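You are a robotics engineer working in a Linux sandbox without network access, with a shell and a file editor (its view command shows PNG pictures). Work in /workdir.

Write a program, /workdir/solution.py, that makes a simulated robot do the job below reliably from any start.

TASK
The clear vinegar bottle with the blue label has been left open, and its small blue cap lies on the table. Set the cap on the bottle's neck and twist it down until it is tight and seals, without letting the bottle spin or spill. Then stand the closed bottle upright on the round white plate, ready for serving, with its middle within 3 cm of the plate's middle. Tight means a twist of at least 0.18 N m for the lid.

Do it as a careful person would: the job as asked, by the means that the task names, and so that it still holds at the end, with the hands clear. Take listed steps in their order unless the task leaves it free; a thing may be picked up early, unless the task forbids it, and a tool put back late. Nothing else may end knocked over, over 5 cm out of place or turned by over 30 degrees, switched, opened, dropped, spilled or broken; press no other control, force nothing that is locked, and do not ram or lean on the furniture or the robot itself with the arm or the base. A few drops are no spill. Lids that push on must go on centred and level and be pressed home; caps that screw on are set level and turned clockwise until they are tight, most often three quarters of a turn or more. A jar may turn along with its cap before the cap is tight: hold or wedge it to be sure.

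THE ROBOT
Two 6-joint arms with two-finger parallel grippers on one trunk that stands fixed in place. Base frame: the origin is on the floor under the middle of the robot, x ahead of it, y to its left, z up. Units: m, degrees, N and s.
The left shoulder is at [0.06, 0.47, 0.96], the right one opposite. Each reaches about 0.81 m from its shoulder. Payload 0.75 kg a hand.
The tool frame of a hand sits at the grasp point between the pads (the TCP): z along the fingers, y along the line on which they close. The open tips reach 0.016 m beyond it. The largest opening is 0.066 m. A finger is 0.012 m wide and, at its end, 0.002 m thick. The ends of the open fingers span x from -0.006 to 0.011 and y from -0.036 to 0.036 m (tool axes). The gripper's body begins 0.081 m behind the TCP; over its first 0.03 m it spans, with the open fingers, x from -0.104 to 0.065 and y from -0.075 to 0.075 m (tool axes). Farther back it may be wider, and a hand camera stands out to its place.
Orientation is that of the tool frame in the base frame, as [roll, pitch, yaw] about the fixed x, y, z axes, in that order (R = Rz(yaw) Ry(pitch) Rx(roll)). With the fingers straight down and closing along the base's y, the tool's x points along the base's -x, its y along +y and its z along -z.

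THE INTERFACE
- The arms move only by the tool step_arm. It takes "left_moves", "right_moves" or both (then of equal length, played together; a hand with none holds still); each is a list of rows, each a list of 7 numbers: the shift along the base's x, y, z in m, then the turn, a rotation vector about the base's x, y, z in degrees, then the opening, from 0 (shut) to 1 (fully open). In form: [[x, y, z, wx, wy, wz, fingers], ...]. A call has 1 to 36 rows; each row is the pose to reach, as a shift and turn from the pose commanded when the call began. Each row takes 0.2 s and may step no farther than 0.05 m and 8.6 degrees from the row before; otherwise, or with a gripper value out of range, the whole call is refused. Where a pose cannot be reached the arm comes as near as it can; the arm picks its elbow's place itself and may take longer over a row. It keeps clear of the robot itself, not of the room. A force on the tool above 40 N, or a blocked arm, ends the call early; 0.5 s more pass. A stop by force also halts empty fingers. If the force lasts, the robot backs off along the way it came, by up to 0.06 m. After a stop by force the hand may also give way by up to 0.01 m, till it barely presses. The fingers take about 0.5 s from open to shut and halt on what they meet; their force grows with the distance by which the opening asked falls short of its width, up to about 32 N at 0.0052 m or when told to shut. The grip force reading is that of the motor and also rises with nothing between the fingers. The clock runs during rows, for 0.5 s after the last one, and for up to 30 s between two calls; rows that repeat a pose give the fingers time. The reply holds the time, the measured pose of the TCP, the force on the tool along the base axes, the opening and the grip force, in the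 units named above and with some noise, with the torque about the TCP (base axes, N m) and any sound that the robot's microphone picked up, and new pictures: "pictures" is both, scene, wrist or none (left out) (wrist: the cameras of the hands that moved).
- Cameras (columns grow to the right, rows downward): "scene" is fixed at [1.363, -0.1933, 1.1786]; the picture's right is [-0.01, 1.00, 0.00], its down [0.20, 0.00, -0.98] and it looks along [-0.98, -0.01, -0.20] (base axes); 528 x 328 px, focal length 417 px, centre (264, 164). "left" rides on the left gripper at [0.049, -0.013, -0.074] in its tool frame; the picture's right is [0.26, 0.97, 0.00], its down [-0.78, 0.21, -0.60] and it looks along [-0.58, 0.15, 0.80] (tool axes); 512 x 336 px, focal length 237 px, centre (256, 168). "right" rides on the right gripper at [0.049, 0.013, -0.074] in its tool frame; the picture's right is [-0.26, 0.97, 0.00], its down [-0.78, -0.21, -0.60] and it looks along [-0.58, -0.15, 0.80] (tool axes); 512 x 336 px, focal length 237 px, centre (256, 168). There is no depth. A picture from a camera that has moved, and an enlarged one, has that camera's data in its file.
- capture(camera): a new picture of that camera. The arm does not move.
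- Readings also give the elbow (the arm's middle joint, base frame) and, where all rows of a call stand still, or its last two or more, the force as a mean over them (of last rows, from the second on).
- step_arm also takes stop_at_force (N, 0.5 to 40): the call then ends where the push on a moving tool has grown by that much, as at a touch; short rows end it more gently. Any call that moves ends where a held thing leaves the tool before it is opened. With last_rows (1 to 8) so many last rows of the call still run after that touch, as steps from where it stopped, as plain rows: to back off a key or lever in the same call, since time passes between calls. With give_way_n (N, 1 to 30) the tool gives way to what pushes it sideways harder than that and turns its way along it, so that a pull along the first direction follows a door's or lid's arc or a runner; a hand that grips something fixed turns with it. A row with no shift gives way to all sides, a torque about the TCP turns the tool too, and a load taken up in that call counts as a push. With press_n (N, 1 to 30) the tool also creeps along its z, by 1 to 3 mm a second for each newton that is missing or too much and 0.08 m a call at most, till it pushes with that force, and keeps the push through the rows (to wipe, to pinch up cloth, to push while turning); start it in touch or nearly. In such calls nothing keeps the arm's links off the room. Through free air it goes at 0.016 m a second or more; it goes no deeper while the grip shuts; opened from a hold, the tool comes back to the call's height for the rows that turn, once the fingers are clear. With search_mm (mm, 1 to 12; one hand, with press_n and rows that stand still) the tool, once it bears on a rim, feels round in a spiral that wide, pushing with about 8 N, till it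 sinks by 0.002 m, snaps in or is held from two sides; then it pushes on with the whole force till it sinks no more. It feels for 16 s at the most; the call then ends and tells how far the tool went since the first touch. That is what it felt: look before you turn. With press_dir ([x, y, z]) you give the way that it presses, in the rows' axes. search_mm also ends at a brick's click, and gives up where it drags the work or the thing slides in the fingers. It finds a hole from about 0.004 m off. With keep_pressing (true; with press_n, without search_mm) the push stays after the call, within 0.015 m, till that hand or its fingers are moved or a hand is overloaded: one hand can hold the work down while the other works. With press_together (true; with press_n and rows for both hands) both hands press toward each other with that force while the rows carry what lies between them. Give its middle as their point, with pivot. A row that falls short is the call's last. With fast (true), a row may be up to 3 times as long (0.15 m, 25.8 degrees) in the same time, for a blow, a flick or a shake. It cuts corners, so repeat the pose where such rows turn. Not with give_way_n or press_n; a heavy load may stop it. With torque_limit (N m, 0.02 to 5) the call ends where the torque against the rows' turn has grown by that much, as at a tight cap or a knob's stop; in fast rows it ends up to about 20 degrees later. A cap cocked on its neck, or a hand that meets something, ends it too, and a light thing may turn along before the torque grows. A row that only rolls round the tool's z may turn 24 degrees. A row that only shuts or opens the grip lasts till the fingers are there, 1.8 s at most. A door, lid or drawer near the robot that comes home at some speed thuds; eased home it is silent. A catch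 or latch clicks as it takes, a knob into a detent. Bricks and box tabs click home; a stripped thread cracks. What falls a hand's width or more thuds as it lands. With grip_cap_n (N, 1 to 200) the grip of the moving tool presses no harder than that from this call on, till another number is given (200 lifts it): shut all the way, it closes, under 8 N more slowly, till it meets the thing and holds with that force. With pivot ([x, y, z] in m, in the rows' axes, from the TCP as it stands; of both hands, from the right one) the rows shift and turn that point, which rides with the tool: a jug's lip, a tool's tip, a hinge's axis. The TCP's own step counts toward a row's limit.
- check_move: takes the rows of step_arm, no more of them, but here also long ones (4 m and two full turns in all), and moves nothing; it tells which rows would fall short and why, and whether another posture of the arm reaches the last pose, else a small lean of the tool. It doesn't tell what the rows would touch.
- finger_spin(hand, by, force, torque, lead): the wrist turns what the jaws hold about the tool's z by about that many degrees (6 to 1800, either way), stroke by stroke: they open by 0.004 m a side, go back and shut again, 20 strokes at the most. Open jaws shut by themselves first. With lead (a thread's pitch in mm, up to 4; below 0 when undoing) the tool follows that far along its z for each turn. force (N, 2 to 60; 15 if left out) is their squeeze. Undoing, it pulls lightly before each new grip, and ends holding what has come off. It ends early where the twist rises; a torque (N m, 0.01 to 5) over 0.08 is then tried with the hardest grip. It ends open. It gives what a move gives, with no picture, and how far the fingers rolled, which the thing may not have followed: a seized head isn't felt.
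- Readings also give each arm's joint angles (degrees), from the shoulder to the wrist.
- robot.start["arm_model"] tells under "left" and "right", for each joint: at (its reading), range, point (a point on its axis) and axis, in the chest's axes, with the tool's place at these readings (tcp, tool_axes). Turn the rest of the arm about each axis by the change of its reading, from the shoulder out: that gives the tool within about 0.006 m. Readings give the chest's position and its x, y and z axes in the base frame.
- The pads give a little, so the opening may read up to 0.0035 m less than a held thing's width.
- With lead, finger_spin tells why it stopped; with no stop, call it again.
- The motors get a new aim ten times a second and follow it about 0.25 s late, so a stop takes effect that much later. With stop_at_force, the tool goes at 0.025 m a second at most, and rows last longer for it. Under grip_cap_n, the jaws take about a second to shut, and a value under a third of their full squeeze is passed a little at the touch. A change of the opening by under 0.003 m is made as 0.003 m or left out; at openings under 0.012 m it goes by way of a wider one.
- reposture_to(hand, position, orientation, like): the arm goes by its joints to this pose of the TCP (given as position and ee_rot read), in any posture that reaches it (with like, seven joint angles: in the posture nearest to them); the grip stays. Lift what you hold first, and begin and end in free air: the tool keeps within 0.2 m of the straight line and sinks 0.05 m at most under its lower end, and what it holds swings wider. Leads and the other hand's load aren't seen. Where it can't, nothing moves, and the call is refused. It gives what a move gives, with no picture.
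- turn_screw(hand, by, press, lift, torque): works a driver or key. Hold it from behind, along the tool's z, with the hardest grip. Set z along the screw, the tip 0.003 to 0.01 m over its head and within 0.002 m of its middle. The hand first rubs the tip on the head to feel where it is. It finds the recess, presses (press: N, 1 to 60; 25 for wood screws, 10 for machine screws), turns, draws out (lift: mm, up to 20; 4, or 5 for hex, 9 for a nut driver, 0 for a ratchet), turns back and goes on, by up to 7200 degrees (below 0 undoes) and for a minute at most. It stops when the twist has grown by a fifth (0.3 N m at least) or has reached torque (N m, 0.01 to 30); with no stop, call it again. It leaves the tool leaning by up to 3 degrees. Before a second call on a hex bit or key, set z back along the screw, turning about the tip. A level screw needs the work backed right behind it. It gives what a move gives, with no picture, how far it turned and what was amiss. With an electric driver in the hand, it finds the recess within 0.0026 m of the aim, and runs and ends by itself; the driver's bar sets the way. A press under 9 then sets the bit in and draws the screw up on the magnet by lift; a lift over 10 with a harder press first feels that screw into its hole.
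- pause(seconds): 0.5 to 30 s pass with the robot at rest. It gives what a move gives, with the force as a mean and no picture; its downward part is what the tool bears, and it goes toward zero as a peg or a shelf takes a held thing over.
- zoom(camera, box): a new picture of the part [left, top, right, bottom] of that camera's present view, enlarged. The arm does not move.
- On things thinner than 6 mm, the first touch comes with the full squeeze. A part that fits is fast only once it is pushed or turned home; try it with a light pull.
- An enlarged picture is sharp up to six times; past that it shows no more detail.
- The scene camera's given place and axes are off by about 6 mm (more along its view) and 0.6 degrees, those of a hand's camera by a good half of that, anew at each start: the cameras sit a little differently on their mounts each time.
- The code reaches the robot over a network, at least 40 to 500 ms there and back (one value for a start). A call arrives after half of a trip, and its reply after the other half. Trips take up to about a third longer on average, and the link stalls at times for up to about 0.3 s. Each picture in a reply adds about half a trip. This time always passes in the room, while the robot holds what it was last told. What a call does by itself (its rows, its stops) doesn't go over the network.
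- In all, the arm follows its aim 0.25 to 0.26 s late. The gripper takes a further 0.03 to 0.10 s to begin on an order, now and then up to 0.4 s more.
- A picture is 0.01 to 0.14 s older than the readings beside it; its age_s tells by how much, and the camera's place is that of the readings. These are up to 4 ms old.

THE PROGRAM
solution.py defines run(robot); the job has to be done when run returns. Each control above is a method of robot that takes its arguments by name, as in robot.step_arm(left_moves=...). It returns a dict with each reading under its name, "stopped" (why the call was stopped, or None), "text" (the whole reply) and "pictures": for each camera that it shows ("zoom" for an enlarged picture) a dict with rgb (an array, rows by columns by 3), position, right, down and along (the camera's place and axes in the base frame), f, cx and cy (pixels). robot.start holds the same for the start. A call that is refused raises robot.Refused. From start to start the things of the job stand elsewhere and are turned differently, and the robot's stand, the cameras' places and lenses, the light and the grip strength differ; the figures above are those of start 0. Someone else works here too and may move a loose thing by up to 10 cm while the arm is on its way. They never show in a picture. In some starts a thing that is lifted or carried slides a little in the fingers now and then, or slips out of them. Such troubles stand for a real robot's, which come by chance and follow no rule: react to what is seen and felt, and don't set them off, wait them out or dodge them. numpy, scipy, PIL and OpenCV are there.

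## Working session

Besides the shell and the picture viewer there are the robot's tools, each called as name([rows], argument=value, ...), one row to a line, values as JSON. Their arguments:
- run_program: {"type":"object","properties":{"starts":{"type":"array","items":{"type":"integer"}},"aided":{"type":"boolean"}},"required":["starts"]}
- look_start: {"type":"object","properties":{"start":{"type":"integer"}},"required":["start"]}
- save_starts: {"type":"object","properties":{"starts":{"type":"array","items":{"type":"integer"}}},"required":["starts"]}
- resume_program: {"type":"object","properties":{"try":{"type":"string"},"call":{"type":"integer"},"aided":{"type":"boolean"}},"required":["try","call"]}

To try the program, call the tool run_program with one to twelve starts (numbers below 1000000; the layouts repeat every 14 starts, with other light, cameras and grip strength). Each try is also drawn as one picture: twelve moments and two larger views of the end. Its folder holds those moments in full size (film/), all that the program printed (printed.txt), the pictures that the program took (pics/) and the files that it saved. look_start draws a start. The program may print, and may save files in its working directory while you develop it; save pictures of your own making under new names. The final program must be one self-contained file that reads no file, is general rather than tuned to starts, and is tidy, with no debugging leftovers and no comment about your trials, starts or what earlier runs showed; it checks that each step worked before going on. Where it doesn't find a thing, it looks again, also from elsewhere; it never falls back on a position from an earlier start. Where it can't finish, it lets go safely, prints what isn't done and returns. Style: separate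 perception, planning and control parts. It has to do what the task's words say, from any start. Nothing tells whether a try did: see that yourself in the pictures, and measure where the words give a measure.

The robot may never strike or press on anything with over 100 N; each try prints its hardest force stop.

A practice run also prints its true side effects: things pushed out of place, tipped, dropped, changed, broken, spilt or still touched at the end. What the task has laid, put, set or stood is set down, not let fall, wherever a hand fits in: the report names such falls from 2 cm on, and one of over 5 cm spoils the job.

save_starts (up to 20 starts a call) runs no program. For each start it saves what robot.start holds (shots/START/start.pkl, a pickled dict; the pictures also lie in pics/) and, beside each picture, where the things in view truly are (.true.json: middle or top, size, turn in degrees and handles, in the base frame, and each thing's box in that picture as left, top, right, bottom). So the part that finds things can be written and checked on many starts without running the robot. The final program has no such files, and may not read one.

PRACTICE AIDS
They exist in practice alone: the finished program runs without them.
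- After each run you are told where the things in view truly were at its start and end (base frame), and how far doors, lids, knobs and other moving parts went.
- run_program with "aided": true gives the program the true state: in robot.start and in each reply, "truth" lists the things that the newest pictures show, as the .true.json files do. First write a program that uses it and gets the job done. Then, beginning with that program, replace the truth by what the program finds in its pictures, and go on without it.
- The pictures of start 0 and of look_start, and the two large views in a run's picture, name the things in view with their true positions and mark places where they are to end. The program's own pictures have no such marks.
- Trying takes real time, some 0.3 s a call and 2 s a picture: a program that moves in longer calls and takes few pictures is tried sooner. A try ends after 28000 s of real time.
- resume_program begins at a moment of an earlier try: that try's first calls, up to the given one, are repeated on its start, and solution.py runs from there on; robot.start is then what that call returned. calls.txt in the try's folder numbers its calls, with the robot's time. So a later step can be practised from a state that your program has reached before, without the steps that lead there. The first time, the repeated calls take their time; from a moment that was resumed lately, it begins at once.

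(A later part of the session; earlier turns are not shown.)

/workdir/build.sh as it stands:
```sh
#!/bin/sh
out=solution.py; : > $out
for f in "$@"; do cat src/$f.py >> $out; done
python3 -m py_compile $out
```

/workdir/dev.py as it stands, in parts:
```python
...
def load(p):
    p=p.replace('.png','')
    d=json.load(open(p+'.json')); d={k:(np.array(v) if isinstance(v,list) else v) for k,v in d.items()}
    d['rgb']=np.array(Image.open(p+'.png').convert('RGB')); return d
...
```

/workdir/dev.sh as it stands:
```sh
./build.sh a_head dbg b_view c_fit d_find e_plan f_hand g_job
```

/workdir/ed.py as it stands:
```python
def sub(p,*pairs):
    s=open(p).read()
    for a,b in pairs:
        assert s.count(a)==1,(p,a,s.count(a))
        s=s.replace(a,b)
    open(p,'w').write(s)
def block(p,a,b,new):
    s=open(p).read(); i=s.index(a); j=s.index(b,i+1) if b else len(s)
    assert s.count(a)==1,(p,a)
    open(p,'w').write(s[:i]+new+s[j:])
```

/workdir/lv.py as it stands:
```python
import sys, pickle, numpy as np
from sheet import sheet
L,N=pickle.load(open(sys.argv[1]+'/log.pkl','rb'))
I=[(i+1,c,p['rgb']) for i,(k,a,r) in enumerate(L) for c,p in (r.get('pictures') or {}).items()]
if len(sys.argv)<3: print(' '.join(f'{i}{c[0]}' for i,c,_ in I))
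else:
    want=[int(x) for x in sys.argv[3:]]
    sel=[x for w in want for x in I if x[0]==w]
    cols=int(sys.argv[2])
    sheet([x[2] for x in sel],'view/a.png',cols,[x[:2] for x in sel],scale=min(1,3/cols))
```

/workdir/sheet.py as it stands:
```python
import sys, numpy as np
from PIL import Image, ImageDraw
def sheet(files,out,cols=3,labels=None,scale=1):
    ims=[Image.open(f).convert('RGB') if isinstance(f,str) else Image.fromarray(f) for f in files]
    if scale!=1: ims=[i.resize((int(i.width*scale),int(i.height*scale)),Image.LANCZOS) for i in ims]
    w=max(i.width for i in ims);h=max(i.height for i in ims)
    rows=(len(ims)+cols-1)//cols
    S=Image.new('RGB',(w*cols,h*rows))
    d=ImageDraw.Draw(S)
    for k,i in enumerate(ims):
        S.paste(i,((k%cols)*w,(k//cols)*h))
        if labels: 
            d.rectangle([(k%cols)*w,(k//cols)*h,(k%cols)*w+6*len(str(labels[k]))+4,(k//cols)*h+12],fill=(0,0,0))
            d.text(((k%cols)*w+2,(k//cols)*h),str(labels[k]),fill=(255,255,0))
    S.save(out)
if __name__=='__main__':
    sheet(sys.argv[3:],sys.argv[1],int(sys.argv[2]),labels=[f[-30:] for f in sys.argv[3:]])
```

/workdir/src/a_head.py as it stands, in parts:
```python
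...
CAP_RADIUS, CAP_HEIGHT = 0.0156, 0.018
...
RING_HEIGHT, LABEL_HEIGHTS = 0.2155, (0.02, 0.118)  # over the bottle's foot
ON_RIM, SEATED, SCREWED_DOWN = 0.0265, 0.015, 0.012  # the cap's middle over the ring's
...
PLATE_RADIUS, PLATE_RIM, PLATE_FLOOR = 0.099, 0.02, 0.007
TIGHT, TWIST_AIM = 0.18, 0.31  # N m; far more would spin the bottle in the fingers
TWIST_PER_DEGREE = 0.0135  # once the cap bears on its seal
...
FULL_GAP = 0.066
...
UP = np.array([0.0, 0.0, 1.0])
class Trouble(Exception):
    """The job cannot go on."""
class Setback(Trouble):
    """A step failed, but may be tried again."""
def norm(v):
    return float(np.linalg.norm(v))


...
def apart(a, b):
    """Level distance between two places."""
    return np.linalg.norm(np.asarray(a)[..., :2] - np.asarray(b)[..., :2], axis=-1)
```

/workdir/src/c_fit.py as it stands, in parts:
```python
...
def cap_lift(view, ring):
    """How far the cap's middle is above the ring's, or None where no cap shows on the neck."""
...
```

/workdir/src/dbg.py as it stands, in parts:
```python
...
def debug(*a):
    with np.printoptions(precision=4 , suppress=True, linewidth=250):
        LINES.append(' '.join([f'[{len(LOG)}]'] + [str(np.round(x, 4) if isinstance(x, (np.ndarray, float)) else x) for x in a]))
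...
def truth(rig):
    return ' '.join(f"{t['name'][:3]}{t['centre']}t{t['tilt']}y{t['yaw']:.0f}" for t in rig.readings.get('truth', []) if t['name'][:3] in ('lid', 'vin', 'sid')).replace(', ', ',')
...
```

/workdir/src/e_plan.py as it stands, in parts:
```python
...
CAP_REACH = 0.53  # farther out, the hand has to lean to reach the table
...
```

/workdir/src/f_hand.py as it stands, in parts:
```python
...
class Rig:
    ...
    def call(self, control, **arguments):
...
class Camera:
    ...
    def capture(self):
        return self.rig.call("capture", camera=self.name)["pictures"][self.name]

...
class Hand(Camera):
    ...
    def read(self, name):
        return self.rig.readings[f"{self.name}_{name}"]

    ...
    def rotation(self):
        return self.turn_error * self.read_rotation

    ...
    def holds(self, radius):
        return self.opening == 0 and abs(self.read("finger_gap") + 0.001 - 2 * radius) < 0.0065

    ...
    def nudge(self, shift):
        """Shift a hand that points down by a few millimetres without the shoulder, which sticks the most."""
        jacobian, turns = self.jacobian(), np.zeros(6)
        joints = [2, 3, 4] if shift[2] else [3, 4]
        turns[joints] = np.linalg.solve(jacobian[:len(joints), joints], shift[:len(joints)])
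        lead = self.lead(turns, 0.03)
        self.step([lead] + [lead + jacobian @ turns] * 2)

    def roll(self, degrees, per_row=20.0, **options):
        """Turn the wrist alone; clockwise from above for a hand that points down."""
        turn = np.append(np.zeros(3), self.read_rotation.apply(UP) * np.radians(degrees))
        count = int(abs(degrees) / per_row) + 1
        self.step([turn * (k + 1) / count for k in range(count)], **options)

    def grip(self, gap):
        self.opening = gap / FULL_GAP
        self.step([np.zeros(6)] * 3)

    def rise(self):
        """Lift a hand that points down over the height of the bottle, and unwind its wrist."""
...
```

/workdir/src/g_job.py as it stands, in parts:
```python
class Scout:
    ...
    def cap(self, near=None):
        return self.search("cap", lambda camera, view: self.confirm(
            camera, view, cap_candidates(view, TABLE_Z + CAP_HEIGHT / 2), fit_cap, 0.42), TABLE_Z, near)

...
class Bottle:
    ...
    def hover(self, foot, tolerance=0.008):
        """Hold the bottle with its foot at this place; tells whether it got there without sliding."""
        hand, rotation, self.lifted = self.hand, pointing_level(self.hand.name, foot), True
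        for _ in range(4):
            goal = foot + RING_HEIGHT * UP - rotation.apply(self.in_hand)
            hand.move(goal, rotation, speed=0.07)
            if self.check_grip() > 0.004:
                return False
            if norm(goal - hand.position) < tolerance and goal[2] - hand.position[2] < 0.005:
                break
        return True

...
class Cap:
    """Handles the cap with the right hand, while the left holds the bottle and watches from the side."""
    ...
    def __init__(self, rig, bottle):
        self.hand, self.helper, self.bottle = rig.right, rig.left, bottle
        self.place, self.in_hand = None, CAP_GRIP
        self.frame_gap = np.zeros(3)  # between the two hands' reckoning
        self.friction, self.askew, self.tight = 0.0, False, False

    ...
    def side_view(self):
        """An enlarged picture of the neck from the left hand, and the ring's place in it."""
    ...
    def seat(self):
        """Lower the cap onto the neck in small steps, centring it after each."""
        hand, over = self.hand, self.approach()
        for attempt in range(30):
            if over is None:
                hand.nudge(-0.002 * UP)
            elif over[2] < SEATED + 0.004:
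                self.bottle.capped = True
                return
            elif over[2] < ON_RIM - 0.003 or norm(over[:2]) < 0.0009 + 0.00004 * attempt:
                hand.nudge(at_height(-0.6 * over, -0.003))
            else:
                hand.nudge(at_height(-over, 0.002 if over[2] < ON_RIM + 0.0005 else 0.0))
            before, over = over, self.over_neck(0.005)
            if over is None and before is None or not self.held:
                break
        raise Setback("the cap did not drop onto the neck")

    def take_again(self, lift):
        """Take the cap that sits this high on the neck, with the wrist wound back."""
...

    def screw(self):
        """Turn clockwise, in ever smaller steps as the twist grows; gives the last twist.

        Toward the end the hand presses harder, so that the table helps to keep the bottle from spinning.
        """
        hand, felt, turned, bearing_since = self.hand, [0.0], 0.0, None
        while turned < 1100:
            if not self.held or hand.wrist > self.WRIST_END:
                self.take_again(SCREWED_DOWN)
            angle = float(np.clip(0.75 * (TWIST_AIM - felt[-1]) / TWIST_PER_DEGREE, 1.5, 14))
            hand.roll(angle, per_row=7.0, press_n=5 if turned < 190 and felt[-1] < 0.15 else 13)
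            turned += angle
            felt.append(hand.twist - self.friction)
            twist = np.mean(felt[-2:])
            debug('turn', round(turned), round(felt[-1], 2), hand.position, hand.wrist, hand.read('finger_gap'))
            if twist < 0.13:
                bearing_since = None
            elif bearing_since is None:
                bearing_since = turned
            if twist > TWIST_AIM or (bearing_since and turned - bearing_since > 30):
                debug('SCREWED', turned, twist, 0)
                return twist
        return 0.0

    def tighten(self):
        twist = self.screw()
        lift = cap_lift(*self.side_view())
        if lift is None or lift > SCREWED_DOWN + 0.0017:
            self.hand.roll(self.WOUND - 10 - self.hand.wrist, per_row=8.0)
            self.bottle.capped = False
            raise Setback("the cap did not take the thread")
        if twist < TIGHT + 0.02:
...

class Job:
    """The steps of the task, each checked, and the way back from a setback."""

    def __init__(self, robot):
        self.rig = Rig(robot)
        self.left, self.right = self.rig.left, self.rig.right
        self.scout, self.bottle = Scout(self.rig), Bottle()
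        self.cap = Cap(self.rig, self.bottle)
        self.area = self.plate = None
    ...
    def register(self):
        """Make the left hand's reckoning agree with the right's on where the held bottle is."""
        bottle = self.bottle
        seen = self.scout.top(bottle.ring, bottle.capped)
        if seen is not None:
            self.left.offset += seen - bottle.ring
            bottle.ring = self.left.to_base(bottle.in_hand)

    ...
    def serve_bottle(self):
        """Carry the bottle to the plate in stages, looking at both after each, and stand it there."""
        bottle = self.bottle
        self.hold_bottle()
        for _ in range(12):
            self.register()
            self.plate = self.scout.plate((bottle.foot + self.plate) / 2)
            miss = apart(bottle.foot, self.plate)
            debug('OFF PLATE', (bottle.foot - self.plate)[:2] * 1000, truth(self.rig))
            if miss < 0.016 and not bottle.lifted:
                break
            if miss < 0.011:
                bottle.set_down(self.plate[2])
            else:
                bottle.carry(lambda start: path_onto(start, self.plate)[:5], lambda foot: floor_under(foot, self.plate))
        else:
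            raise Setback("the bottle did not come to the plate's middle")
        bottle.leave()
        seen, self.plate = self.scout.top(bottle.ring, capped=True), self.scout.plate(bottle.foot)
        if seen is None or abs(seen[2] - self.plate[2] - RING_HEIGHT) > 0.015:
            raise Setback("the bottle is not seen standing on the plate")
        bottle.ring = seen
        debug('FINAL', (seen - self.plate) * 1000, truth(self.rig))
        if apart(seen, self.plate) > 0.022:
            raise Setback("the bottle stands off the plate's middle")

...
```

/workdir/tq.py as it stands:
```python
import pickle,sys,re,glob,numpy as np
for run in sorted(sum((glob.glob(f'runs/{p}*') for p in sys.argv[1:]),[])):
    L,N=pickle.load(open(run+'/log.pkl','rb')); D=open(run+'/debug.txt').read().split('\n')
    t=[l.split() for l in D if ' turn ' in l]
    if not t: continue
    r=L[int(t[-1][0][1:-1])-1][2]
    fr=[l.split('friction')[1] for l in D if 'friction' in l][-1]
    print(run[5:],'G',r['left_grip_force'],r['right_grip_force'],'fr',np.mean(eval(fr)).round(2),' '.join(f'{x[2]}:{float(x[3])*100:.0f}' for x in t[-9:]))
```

```bash
cd /workdir; python3 rep.py 025 | cut -c1-200; python3 tq.py 025; grep -h -e 'OFF PL' -e TOP -e DOWN runs/025_start25/debug.txt | sed -E 's/(lid|sid)\[[^ ]*//g; s/  +/ /g' | sed -n 5,40p
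```

```text
025_start20 off 5 tilt(3, 61) F26 over9 screw@143 289/0.20 spin-13 lift119sc23 fin[6 2][ 4 -3]
025_start24 off 7 tilt(3, 88) F32 over9 screw@168 274/0.35 slide7@184 spin-1 lift125sc19 fin[8 5][7 2]
025_start25 off 11 tilt(4, 276) F34 over9 screw@185 263/0.33 SETB@306:the bottle did not come to the plate's m SETB@392:the bottle did not come to the plate's m spin0 lift119sc25 fin[ 8 -7][ 7 -8]
025_start28 off 6 tilt(3, 109) F28 over7 screw@187 264/0.31 spin-2 lift113sc20 fin[ 0 -5][-1 -6]
025_start29 off 13 tilt(5, 220) F28 over9 slide22@60 screw@160 269/0.31 slide5@176 slide7@198 slide7@221 slide4@262 spin-1 lift115sc20 fin[ 9 -4][  6 -11]
025_start34 off 8 tilt(3, 59) F26 over6 screw@129 271/0.32 spin-1 lift117sc23 fin[9 0][ 7 -4]
025_start35 off 11 tilt(4, 254) F27 over17 screw@223 268/0.32 spin-4 lift115sc24 fin[ 3 -8][  2 -11]
025_start36 off 7 tilt(3, 66) F27 over6 slide30@113 screw@208 270/0.31 slide6@228 spin-3 lift115sc16 fin[ 8 -1][ 7 -2]
025_start37 off 14 tilt(3, 175) F28 over6 screw@138 264/0.31 spin0 lift117sc15 fin[10 -8][  9 -11]
025_start38 off 9 tilt(3, 84) F31 over7 screw@163 273/0.31 spin-3 lift121sc21 fin[ 9 -2][ 7 -5]
025_start20 G 22.3 22.6 fr 0.05 221:6 234:9 247:13 257:24 261:24 265:20 271:20 277:9 289:32
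025_start24 G 32.7 33.5 fr 0.03 208:7 222:8 235:7 248:5 262:19 269:31 270:26 273:35 274:36
025_start25 G 24.3 24.6 fr 0.04 178:4 192:8 205:6 219:5 233:5 247:13 257:23 262:32 263:34
025_start28 G 33.1 32.7 fr 0.02 201:5 215:7 228:6 242:5 256:26 259:30 260:30 262:28 264:35
025_start29 G 33.0 32.8 fr 0.01 187:4 201:7 214:7 228:7 241:8 254:12 264:25 267:32 269:31
025_start34 G 28.6 29.0 fr 0.06 182:3 196:-1 210:2 224:2 238:0 252:5 266:24 270:32 271:33
025_start35 G 33.1 32.9 fr 0.03 198:7 211:5 225:10 237:9 249:16 258:19 265:30 266:31 268:33
025_start36 G 33.0 32.3 fr 0.05 195:2 209:7 222:3 236:2 250:10 262:25 266:25 269:32 270:31
025_start37 G 33.3 33.1 fr 0.04 180:1 194:-1 208:4 222:3 236:1 250:16 259:28 260:24 264:39
025_start38 G 28.2 28.4 fr 0.03 192:8 205:2 219:5 233:9 245:5 259:15 268:23 272:32 273:30
[127] TOP [ 0.3241 -0.1085 0.9658] 0.091 vin[0.323,-0.106,0.867]t0y-93 
[130] TOP [ 0.3252 -0.1096 0.9658] 0.7733 vin[0.323,-0.106,0.867]t0y-93 
[195] TOP [ 0.3275 -0.1096 0.9654] 0.6566 vin[0.322,-0.104,0.867]t0y-93 
[197] OFF PLATE [ -79.5686 -324.8786] vin[0.322,-0.104,0.867]t0y-93 
[213] TOP [0.3547 0.0123 0.9905] 0.6158 vin[0.353,0.019,0.885]t2y-84 
[215] OFF PLATE [ -43.9127 -221.8022] vin[0.353,0.019,0.885]t2y-84 
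[228] TOP [0.3906 0.143 0.9937] 0.7306 vin[0.384,0.14,0.897]t2y-66 
[229] OFF PLATE [ -3.6913 -81.8414] vin[0.384,0.14,0.897]t2y-66 
[239] TOP [0.4098 0.2128 1.0036] 0.5693 vin[0.405,0.208,0.907]t3y-49 
[240] OFF PLATE [ 13.639 -10.7041] vin[0.405,0.208,0.907]t3y-49 
[246] TOP [0.4076 0.2145 0.9998] 0.6365 vin[0.402,0.211,0.903]t2y-50 
[247] OFF PLATE [ 9.9789 -7.5953] vin[0.402,0.211,0.903]t2y-50 
[253] TOP [0.4065 0.2121 0.9984] 0.6366 vin[0.401,0.21,0.902]t2y-50 
[254] OFF PLATE [ 6.6141 -7.5919] vin[0.401,0.21,0.902]t2y-50 
[262] DOWN -0.0022 vin[0.401,0.208,0.873]t1y-50 
[264] TOP [0.4024 0.2011 0.9755] 0.6474 vin[0.401,0.208,0.873]t1y-50 
[265] OFF PLATE [ 2.2653 -16.7729] vin[0.401,0.208,0.873]t2y-50 
[273] TOP [0.4091 0.2195 0.9965] 0.5874 vin[0.408,0.22,0.898]t3y-49 
[274] OFF PLATE [17.3159 1.3382] vin[0.408,0.221,0.898]t3y-49 
[280] TOP [0.4041 0.2125 1.0011] 0.5621 vin[0.405,0.214,0.903]t3y-49 
[281] OFF PLATE [13.3106 -4.9435] vin[0.405,0.214,0.903]t3y-49 
[287] TOP [0.4049 0.2141 1.0004] 0.6037 vin[0.405,0.216,0.902]t3y-49 
[288] OFF PLATE [13.5128 -3.4571] vin[0.405,0.216,0.902]t3y-49 
[294] TOP [0.4074 0.2145 0.9992] 0.556 vin[0.407,0.216,0.901]t3y-49 
[295] OFF PLATE [13.3569 -2.1825] vin[0.407,0.216,0.901]t3y-49 
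[301] TOP [0.4075 0.2141 1.0012] 0.5181 vin[0.408,0.216,0.902]t3y-49 
[302] OFF PLATE [16.0825 -4.2764] vin[0.408,0.216,0.903]t3y-49 
[310] TOP [0.4058 0.2145 1.0021] 0.5601 vin[0.406,0.216,0.904]t3y-49 
[311] OFF PLATE [13.8968 -3.7671] vin[0.406,0.216,0.904]t3y-49 
[317] TOP [0.407 0.2159 1.0006] 0.5672 vin[0.407,0.216,0.903]t3y-49 
[318] OFF PLATE [17.5746 -3.8761] vin[0.407,0.216,0.903]t3y-49 
[324] TOP [0.4046 0.2123 1.0033] 0.5656 vin[0.405,0.214,0.905]t3y-49 
[325] OFF PLATE [12.2949 -6.0155] vin[0.405,0.215,0.905]t3y-49 
[331] TOP [0.4069 0.216 0.9976] 0.6186 vin[0.406,0.217,0.899]t3y-49 
[332] OFF PLATE [15.2226 -1.1403] vin[0.406,0.217,0.899]t3y-49 
[338] TOP [0.4076 0.216 0.9999] 0.5805 vin[0.406,0.215,0.902]t3y-49 
```

```bash
cd /workdir && cat > tq2.py <<'E'
import pickle,sys,numpy as np
L,N=pickle.load(open(f'runs/{sys.argv[1]}/log.pkl','rb'))
I=[i for i,(k,a,r) in enumerate(L) if 'press_n' in a]
for i in I[:3]+I[-int(sys.argv[2]):]:
    k,a,r=L[i]; print(i+1,a['press_n'],r['right_joint angles'][-1],r['right_position'],r['right_contact_force'],r['right_torque'][2],r['right_finger_gap'],'| L',r['left_position'],r['left_contact_force'],r['left_finger_gap'],r['stopped'] or '')
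E
python3 tq2.py 025_start20 12; python3 tq2.py 025_start25 6; grep -h -e ' ring ' -e 'IN HAND' -e ' side ' runs/025_start20/debug.txt | awk '{n=substr($1,2)+0; if(n>70&&n<150)print}' | sed -E 's/(sid)\[[^ ]*//g; s/  +/ /g' | cut -c1-150 | sed -n '1,6p;$p'; python3 lv.py runs/025_start20 | tr ' ' '\n' | tail -45 | head -14 | tr '\n' ' '
```

```text
120 5 -141.9 [0.2929, -0.1023, 0.9888] [4.6, 7.7, 7.4] 0.05 0.0307 | L [0.2867, -0.0944, 0.9529] [1.0, -2.1, -1.5] 0.0243 
121 5 -127.9 [0.2928, -0.1021, 0.9885] [5.5, 9.9, 7.1] 0.09 0.0307 | L [0.2867, -0.0946, 0.9529] [0.5, -2.1, -1.1] 0.0243 
122 5 -113.6 [0.2926, -0.1017, 0.9881] [4.8, 7.9, 7.2] 0.09 0.0307 | L [0.2867, -0.0946, 0.9529] [0.2, -2.5, 0.0] 0.0243 
132 5 26.1 [0.2936, -0.1018, 0.9845] [4.9, 9.2, 19.1] 0.02 0.0307 | L [0.2866, -0.0944, 0.9526] [-0.5, -0.2, 0.7] 0.0243 
133 5 39.8 [0.2933, -0.1021, 0.9843] [0.7, 1.8, 8.7] 0.15 0.0307 | L [0.2862, -0.0946, 0.9527] [0.6, -2.3, -0.8] 0.0243 
134 13 50.4 [0.2943, -0.1018, 0.9836] [5.0, 9.3, 23.1] 0.06 0.031 | L [0.2874, -0.0942, 0.9529] [0.7, -0.5, 0.0] 0.0243 
135 13 64.3 [0.2942, -0.102, 0.9832] [3.5, 5.8, 17.2] 0.09 0.031 | L [0.2874, -0.0942, 0.9529] [0.7, -0.4, -1.1] 0.0243 
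136 13 78.1 [0.2942, -0.1019, 0.9824] [3.8, 6.2, 20.6] 0.12 0.031 | L [0.2874, -0.0941, 0.9529] [0.4, -0.3, 0.1] 0.0243 
137 13 90.2 [0.294, -0.102, 0.9822] [1.9, 3.4, 18.5] 0.16 0.031 | L [0.2873, -0.0942, 0.9529] [0.2, -0.8, 0.5] 0.0243 
138 13 99.7 [0.2935, -0.1015, 0.982] [2.7, 3.4, 18.0] 0.27 0.031 | L [0.2872, -0.0942, 0.9529] [-0.7, 0.4, -0.3] 0.0243 
139 13 103.8 [0.2936, -0.1015, 0.9814] [2.2, 6.0, 18.3] 0.28 0.031 | L [0.2871, -0.0942, 0.9529] [0.5, -0.1, 0.6] 0.0243 
140 13 107.3 [0.2933, -0.1016, 0.9805] [2.5, 5.6, 18.2] 0.24 0.031 | L [0.287, -0.0943, 0.9529] [0.7, -0.3, -0.3] 0.0243 
141 13 113.2 [0.2934, -0.1019, 0.9796] [2.1, 3.8, 15.1] 0.24 0.0304 | L [0.287, -0.0943, 0.9529] [-0.2, -0.4, -0.8] 0.0243 
142 13 119.9 [0.2931, -0.1012, 0.9791] [1.7, 3.7, 18.4] 0.13 0.0304 | L [0.2874, -0.0941, 0.953] [0.0, -1.3, -1.3] 0.0237 
143 13 131.0 [0.293, -0.0997, 0.9789] [4.3, 10.3, 22.5] 0.37 0.0301 | L [0.2879, -0.0937, 0.9529] [1.0, 0.0, -0.2] 0.0234 
165 5 -141.3 [0.3243, -0.1095, 0.9926] [5.0, 6.3, 16.0] 0.12 0.0307 | L [0.3334, -0.0936, 0.9487] [2.1, -2.2, 0.0] 0.025 
166 5 -128.8 [0.3239, -0.1093, 0.9925] [1.7, 3.3, 8.0] 0.11 0.0307 | L [0.3331, -0.0938, 0.9487] [2.3, -2.3, -1.6] 0.025 
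167 5 -115.4 [0.3236, -0.1088, 0.992] [5.7, 11.5, 18.7] 0.09 0.0307 | L [0.3329, -0.0939, 0.9486] [2.1, -2.5, -0.8] 0.025 
180 13 63.1 [0.3267, -0.1101, 0.9885] [7.3, 9.3, 21.7] 0.09 0.031 | L [0.3316, -0.094, 0.9487] [-0.9, 0.2, -0.3] 0.025 
181 13 76.9 [0.3267, -0.1105, 0.9882] [3.3, 2.8, 18.0] 0.09 0.031 | L [0.3317, -0.0939, 0.9487] [-1.0, 0.8, -0.2] 0.025 
182 13 90.3 [0.3269, -0.1106, 0.9881] [6.5, 7.9, 23.9] 0.18 0.031 | L [0.3323, -0.0939, 0.9485] [0.0, 1.6, 0.2] 0.025 
183 13 99.7 [0.327, -0.1107, 0.9879] [5.0, 5.4, 21.2] 0.27 0.031 | L [0.3325, -0.0937, 0.9485] [-0.2, 0.6, -0.4] 0.025 
184 13 104.3 [0.3269, -0.1108, 0.9879] [5.6, 5.0, 22.1] 0.37 0.031 | L [0.3326, -0.0936, 0.9485] [-1.3, 2.1, -0.1] 0.025 
185 13 105.9 [0.3269, -0.1108, 0.9878] [3.8, 0.9, 16.9] 0.38 0.0307 | L [0.3326, -0.0936, 0.9486] [-1.0, 1.7, -0.6] 0.025 
[71] ring [ 0.2942 -0.0906 0.9705] [0.2 2.9] 0.9338 [17.4 -0.3 1.8] 0.0243 vin[0.29,-0.09,0.868]t3y150 lid[0.241,-0.096,1.128]t17y-11
[74] ring [ 0.2945 -0.1016 0.9656] [0. 0.] 0.8833 [16. 5.7 11.1] 0.0659 vin[0.291,-0.096,0.866]t0y149 lid[0.241,-0.096,1.128]t17y-11
[78] ring [ 0.2942 -0.1011 0.9659] [0. 0.] 0.8962 [17.4 -1.4 2.8] 0.0659 vin[0.291,-0.096,0.866]t0y149 lid[0.241,-0.096,1.129]t17y-11
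[81] ring [ 0.294 -0.1014 0.9658] [ 0.4 -0. ] 0.9741 [16.1 0.1 3. ] 0.0243 vin[0.29,-0.096,0.866]t0y149 lid[0.241,-0.097,1.13]t18y-11
[82] CAP IN HAND [ 1.1 -0.1 10.7] 0.5482 0.0307 vin[0.29,-0.096,0.867]t0y149 lid[0.241,-0.097,1.13]t18y-11
[91] CAP IN HAND [ 1. -0.3 11. ] 0.5291 0.0307 vin[0.29,-0.095,0.867]t0y150 lid[0.293,-0.093,1.032]t3y122
[145] side [ 0.2943 -0.0955 0.9654] 0.7222 vin[0.29,-0.091,0.866]t0y137 lid[0.29,-0.091,0.978]t0y-154
116z 118l 119z 144l 145z 150l 152r 153z 155r 157l 159l 161l 163l 165l 
```

```bash
cd /workdir && cat > mv.py <<'E'
import pickle,glob,sys,numpy as np
for run in sorted(sum((glob.glob(f'runs/{p}*') for p in sys.argv[1:]),[])):
    try: L,N=pickle.load(open(run+'/log.pkl','rb'))
    except: continue
    T={t['name']:(np.array(t['centre']),0) for t in (N[0][1].get('truth',[]) if N and isinstance(N[0][1],dict) else [])}; R={'left_finger_gap':1,'right_finger_gap':1}; shut=0; out=[]
    for i,(k,a,r) in enumerate(L):
        R.update(r)
        if min(R['left_finger_gap'],R['right_finger_gap'])<0.04: shut=i+1
        if R['right_finger_gap']<0.04 and R['right_finger_gap']>0.028: capshut=i
        for t in r.get('truth') or []:
            n=t['name']; c=np.array(t['centre'])
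            if n in T and np.linalg.norm(c-T[n][0])>0.012 and (shut<T[n][1] or shut==0 or n[:3] not in('vin','lid') or (n=='lid' and c[2]<0.77)): out.append((n,T[n][1],i+1,(c-T[n][0]).round(3).tolist()))
            T[n]=(c,i+1)
    if out: print(run,out)
E
python3 mv.py 019 021 022 023 025; python3 - <<'E'
from ed import *
block('src/g_job.py','    def screw(self):','class Job:','''    def screw(self):
        """Turn clockwise, in ever smaller steps as the twist grows; gives the greatest twist that was felt."""
        hand, felt, borne, greatest = self.hand, [0.0], 0.0, 0.0
        while greatest < TWIST_AIM and borne < 50 and self.turned < 1500:
            if not self.held or hand.wrist > self.WRIST_END:
                self.take_again(SCREWED_DOWN)
            angle = float(np.clip(0.75 * (TWIST_AIM - felt[-1]) / TWIST_PER_DEGREE, 1.5, 14))
            hand.roll(angle, per_row=7.0, press_n=5)
            felt.append(hand.twist - self.friction)
            greatest = max(greatest, np.mean(felt[-2:]))
            self.turned += angle
            borne += angle * (greatest > TIGHT)
            debug('turn', round(self.turned), round(felt[-1], 2), hand.position, hand.wrist, hand.read('finger_gap'))
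        debug('SCREWED', self.turned, greatest, 0)
        return greatest

    def tighten(self):
        twist = self.screw()
        lift = cap_lift(*self.side_view())
        if (self.turned < 180) if lift is None else (lift > SCREWED_DOWN + 0.0017):
            self.hand.roll(self.WOUND - 10 - self.hand.wrist, per_row=8.0)
            self.bottle.capped = False
            raise Setback("the cap did not take the thread")
        if twist < TIGHT + 0.04:
            raise Setback("the cap did not come tight")
        self.tight = True
        self.hand.grip(FULL_GAP)
        self.hand.rise()


''')
sub('src/g_job.py',
('self.friction, self.askew, self.tight = 0.0, False, False','self.friction, self.turned, self.askew, self.tight = 0.0, 0.0, False, False'),
('''                self.bottle.capped = True
''','''                self.bottle.capped, self.turned = True, 0.0
'''),
('goal = foot + RING_HEIGHT * UP - rotation.apply(self.in_hand)','goal = foot + RING_HEIGHT * self.axis - rotation.apply(self.in_hand)'),
('''        for _ in range(12):
            self.register()''','''        for stage in range(14):
            self.register()'''),
('if miss < 0.016 and not bottle.lifted','if miss < 0.018 and not bottle.lifted'),
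('if miss < 0.011:','if miss < min(0.006 + 0.001 * stage, 0.016):'))
sub('src/a_head.py',('0.18, 0.31  #','0.18, 0.29  #'))
E
./dev.sh
```

```text
runs/021_start2 [('vinegar bottle', 186, 187, [-0.009, 0.043, 0.004]), ('lid', 186, 187, [-0.029, 0.035, 0.003]), ('vinegar bottle', 187, 188, [-0.01, 0.02, 0.192]), ('lid', 187, 188, [-0.01, 0.019, 0.193]), ('vinegar bottle', 189, 190, [-0.056, 0.081, 0.014]), ('lid', 189, 190, [-0.056, 0.081, 0.013]), ('vinegar bottle', 190, 191, [-0.002, -0.002, -0.119]), ('lid', 190, 191, [-0.002, -0.003, -0.119]), ('vinegar bottle', 193, 194, [-0.028, 0.034, 0.02]), ('lid', 193, 194, [-0.027, 0.035, 0.019]), ('vinegar bottle', 194, 195, [-0.015, 0.022, 0.091]), ('lid', 194, 195, [-0.015, 0.022, 0.092]), ('vinegar bottle', 196, 197, [0.041, -0.058, -0.121]), ('lid', 196, 197, [0.042, -0.059, -0.121]), ('vinegar bottle', 200, 201, [-0.028, 0.036, 0.019]), ('lid', 200, 201, [-0.027, 0.036, 0.019]), ('vinegar bottle', 201, 202, [-0.015, 0.024, 0.095]), ('lid', 201, 202, [-0.015, 0.022, 0.095]), ('vinegar bottle', 203, 204, [0.042, -0.056, -0.12]), ('lid', 203, 204, [0.042, -0.056, -0.121])]
```

```bash
cd /workdir && cat > src/x9.py <<'E'


LAYOUTS = [(0.502, -0.099), (0.375, 0.007), (0.425, -0.003), (0.317, -0.046), (0.44, -0.073), (0.518, -0.2), (0.293, 0.005), (0.48, -0.12), (0.48, -0.032), (0.479, 0.032), (0.309, -0.043), (0.506, 0.01), (0.392, 0.006), (0.404, 0.036)]
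plain_run = run
def hook(cls, name, nth, action, after=False, when=lambda s: True):
    old, count = getattr(cls, name), [0]
    def new(self, *a, **k):
        fire = False
        if when(self):
            count[0] += 1; fire = count[0] == nth
        if fire and not after: debug('FAULT'); action(self)
        r = old(self, *a, **k)
        if fire and after: debug('FAULT'); action(self)
        return r
    setattr(cls, name, new)
def drop(cap):
    h = cap.hand; h.grip(0.04); h.rig.call('pause', seconds=2); h.grip(0.0); h.rig.scene.capture(); h.capture(); print('dropped', truth(h.rig))
def give_up(_):
    raise Trouble('of a test')
def shift(name, d):
    return lambda s: setattr(s, name, getattr(s, name) + np.array(d))
def cock(cap):
    h = cap.hand; d = h.rotation.apply([1, 0, 0]); d[2] = 0
    h.nudge(0.0035 * d)
    for _ in range(4): h.nudge(-0.003 * UP)
    h.rig.left.capture(); print('cocked', truth(h.rig))
def run(robot):
    global CAP_REACH
    c = [t['centre'] for t in robot.start['truth'] if t['name'].startswith('vin')][0]
    n = int(np.argmin(apart(np.array(LAYOUTS), c)))
    if n == 1: hook(Bottle, 'sight', 2, shift('ring', [0.03, -0.06, 0]))
    if n == 3: hook(Cap, 'close_in', 1, shift('place', [-0.05, -0.05, 0]))
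    if n == 6: CAP_REACH = 0.445
    if n == 12: Cap.WRIST_END = 20
    if n == 13: hook(Cap, 'approach', 1, drop)
    if n == 2: hook(Cap, 'pick', 1, drop, after=True)
    if n == 9: hook(Cap, 'approach', 1, cock, after=True)
    if n == 10: hook(Cap, 'approach', 1, drop, after=True)
    if n == 4: hook(Bottle, 'hover', 3, give_up, after=True, when=lambda s: s.hand.rig.right.holds(CAP_RADIUS))
    if n == 8: hook(Bottle, 'hover', 7, give_up, after=True, when=lambda s: s.capped)
    plain_run(robot)
E
./build.sh a_head dbg b_view c_fit d_find e_plan f_hand g_job x9
```

```text
(no output)
```

run_program(starts=[1,3,6,12,13,2,9,10,4,8], aided=true)

```text
start 1: the program ran to its end; ended at 234 s after 218 calls; force stops 0; side effects: none; picture: runs/026_start1/film.png
truly, at the start (base frame, m): vinegar bottle middle [0.375, 0.007, 0.866], turned 137.0 degrees; side plate middle [0.401, 0.299, 0.76], turned -30.0 degrees; lid middle [0.44, -0.15, 0.759], turned -90.0 degrees
truly, at the end (base frame, m): vinegar bottle middle [0.401, 0.298, 0.873], turned -172.0 degrees; side plate middle [0.401, 0.299, 0.76], turned -30.0 degrees; lid middle [0.401, 0.298, 0.984], turned -81.0 degrees; cap middle [0.687, 0.471, 1.034], turned -90.0 degrees
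Done: the cap is tight and the bottle stands on the plate.

start 3: the program ran to its end; ended at 249 s after 239 calls; force stops 0; side effects: none; picture: runs/026_start3/film.png
truly, at the start (base frame, m): vinegar bottle middle [0.317, -0.046, 0.866], turned 156.0 degrees; side plate middle [0.318, 0.205, 0.76], turned 99.0 degrees; lid middle [0.39, -0.2, 0.759], turned -90.0 degrees
truly, at the end (base frame, m): vinegar bottle middle [0.308, 0.201, 0.873], turned -163.0 degrees; side plate middle [0.318, 0.205, 0.76], turned 99.0 degrees; lid middle [0.308, 0.201, 0.984], turned -116.0 degrees
Setback: the cap is not where it was.
Done: the cap is tight and the bottle stands on the plate.

start 6: the program ran to its end; ended at 317 s after 248 calls; force stops 0; side effects: none; picture: runs/026_start6/film.png
truly, at the start (base frame, m): vinegar bottle middle [0.293, 0.005, 0.866], turned 153.0 degrees; side plate middle [0.384, 0.265, 0.76], turned -18.0 degrees; lid middle [0.39, -0.15, 0.759], turned -90.0 degrees
truly, at the end (base frame, m): vinegar bottle middle [0.38, 0.261, 0.873], turned -154.0 degrees; side plate middle [0.384, 0.265, 0.76], turned -18.0 degrees; lid middle [0.38, 0.261, 0.984], turned -80.0 degrees; cap middle [0.637, 0.471, 1.034], turned -90.0 degrees
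Done: the cap is tight and the bottle stands on the plate.

start 12: the program ran to its end; ended at 235 s after 240 calls; force stops 0; side effects: none; picture: runs/026_start12/film.png
truly, at the start (base frame, m): vinegar bottle middle [0.392, 0.006, 0.866], turned -66.0 degrees; side plate middle [0.304, 0.182, 0.76], turned -171.0 degrees; lid middle [0.39, -0.15, 0.759], turned -90.0 degrees; cap middle [0.637, 0.471, 1.034], turned -90.0 degrees
truly, at the end (base frame, m): vinegar bottle middle [0.306, 0.176, 0.873], turned -36.0 degrees; side plate middle [0.304, 0.182, 0.76], turned -171.0 degrees; lid middle [0.306, 0.176, 0.984], turned -91.0 degrees
Done: the cap is tight and the bottle stands on the plate.

start 13: the program ran to its end; ended at 520 s after 517 calls; force stops 4, the hardest at 40 N; side effects: none; picture: runs/026_start13/film.png
truly, at the start (base frame, m): vinegar bottle middle [0.404, 0.036, 0.866], turned -3.0 degrees; side plate middle [0.309, 0.237, 0.76], turned -10.0 degrees; lid middle [0.39, -0.1, 0.759], turned -90.0 degrees; cap middle [0.637, 0.521, 1.034], turned -90.0 degrees; tamarind cup middle [0.633, 0.262, 0.772], turned -104.0 degrees; water cup middle [0.618, 0.097, 0.774], turned -122.0 degrees; garlic cup middle [0.625, 0.37, 0.77], turned 28.0 degrees
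truly, at the end (base frame, m): vinegar bottle middle [0.276, -0.082, 0.866], turned -23.0 degrees; side plate middle [0.309, 0.237, 0.76], turned -10.0 degrees; lid middle [0.402, -0.228, 0.759], turned -114.0 degrees; palm syrup cup middle [0.662, -0.046, 0.77], turned -110.0 degrees; sugar bowl middle [0.753, -0.204, 0.778], turned -97.0 degrees
dropped vin[0.281,-0.082,0.867]t0y-20 sid[0.309,0.237,0.76]t0y-10 lid[0.245,-0.146,0.759]t180y-43
Setback: the cap is not in the fingers.
Setback: the right hand was stopped (stopped in row 3 (right hand): the force on the tool passed its limit at 40 N (the readings are from after the stop); the commanded pose is now the measured one).
Setback: the right hand was stopped (stopped in row 3 (right hand): the force on the tool passed its limit at 40 N (the readings are from after the stop); the commanded pose is now the measured one).
Setback: the right hand was stopped (stopped in row 3 (right hand): the force on the tool passed its limit at 40 N (the readings are from after the stop); the commanded pose is now the measured one).
Setback: the right hand was stopped (stopped in row 3 (right hand): the force on the tool passed its limit at 40 N (the readings are from after the stop); the commanded pose is now the measured one).
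Not done: the cap is not tight and the bottle is not served, as there were too many setbacks.

start 2: the program ran to its end; ended at 428 s after 317 calls; force stops 0; side effects: none; picture: runs/026_start2/film.png
truly, at the start (base frame, m): vinegar bottle middle [0.425, -0.003, 0.866], turned -37.0 degrees; side plate middle [0.366, 0.193, 0.76], turned 160.0 degrees; lid middle [0.39, -0.2, 0.759], turned -90.0 degrees
truly, at the end (base frame, m): vinegar bottle middle [0.365, 0.188, 0.873], turned -8.0 degrees; side plate middle [0.366, 0.193, 0.76], turned 160.0 degrees; lid middle [0.365, 0.188, 0.984], turned -102.0 degrees; cap middle [0.637, 0.421, 1.034], turned -90.0 degrees
dropped vin[0.426,-0.004,0.867]t0y-37 sid[0.366,0.193,0.76]t0y160 lid[0.39,-0.198,0.759]t0y-90
Setback: the cap is not in the fingers.
Done: the cap is tight and the bottle stands on the plate.

start 9: the program ran to its end; ended at 329 s after 305 calls; force stops 0; side effects: none; picture: runs/026_start9/film.png
truly, at the start (base frame, m): vinegar bottle middle [0.479, 0.032, 0.866], turned -158.0 degrees; side plate middle [0.35, 0.226, 0.76], turned 127.0 degrees; lid middle [0.39, -0.15, 0.759], turned -90.0 degrees
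truly, at the end (base frame, m): vinegar bottle middle [0.35, 0.215, 0.873], turned -128.0 degrees; side plate middle [0.35, 0.226, 0.76], turned 127.0 degrees; lid middle [0.35, 0.215, 0.984], turned -83.0 degrees
cocked vin[0.321,-0.104,0.867]t1y-177 sid[0.35,0.226,0.76]t0y127 lid[0.325,-0.1,0.992]t3y120
Setback: the cap sits askew in the fingers.
Done: the cap is tight and the bottle stands on the plate.

start 10: the program ran to its end; ended at 306 s after 307 calls; force stops 0; side effects: none; picture: runs/026_start10/film.png
truly, at the start (base frame, m): vinegar bottle middle [0.309, -0.043, 0.866], turned -105.0 degrees; side plate middle [0.334, 0.332, 0.76], turned -148.0 degrees; lid middle [0.39, -0.15, 0.759], turned -90.0 degrees
truly, at the end (base frame, m): vinegar bottle middle [0.337, 0.321, 0.873], turned -43.0 degrees; side plate middle [0.334, 0.332, 0.76], turned -148.0 degrees; lid middle [0.337, 0.321, 0.984], turned -62.0 degrees; cap middle [0.637, 0.471, 1.034], turned -90.0 degrees
dropped vin[0.272,-0.078,0.867]t0y-111 sid[0.334,0.332,0.76]t0y-148 lid[0.268,-0.075,0.984]t31y129
Setback: the cap did not drop onto the neck.
Done: the cap is tight and the bottle stands on the plate.

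start 4: the program ran to its end; ended at 149 s after 135 calls; force stops 0; side effects: none; picture: runs/026_start4/film.png
truly, at the start (base frame, m): vinegar bottle middle [0.44, -0.073, 0.866], turned 28.0 degrees; side plate middle [0.336, 0.193, 0.76], turned -87.0 degrees; lid middle [0.39, -0.15, 0.759], turned -90.0 degrees
truly, at the end (base frame, m): vinegar bottle middle [0.286, -0.088, 0.866], turned 17.0 degrees; side plate middle [0.336, 0.193, 0.76], turned -87.0 degrees; lid middle [0.391, -0.207, 0.759], turned -15.0 degrees; palm syrup cup middle [0.662, -0.096, 0.77], turned -110.0 degrees
Not done: the cap is not tight and the bottle is not served, as of a test.

start 8: the program ran to its end; ended at 262 s after 246 calls; force stops 0; side effects: none; picture: runs/026_start8/film.png
truly, at the start (base frame, m): vinegar bottle middle [0.48, -0.032, 0.866], turned 97.0 degrees; side plate middle [0.422, 0.155, 0.76], turned 12.0 degrees; lid middle [0.39, -0.15, 0.759], turned -90.0 degrees
truly, at the end (base frame, m): vinegar bottle middle [0.421, 0.153, 0.873], turned 103.0 degrees; side plate middle [0.422, 0.155, 0.76], turned 12.0 degrees; lid middle [0.421, 0.153, 0.984], turned -147.0 degrees; cap middle [0.637, 0.471, 1.034], turned -90.0 degrees
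Not done: the bottle is not served, as of a test.
```

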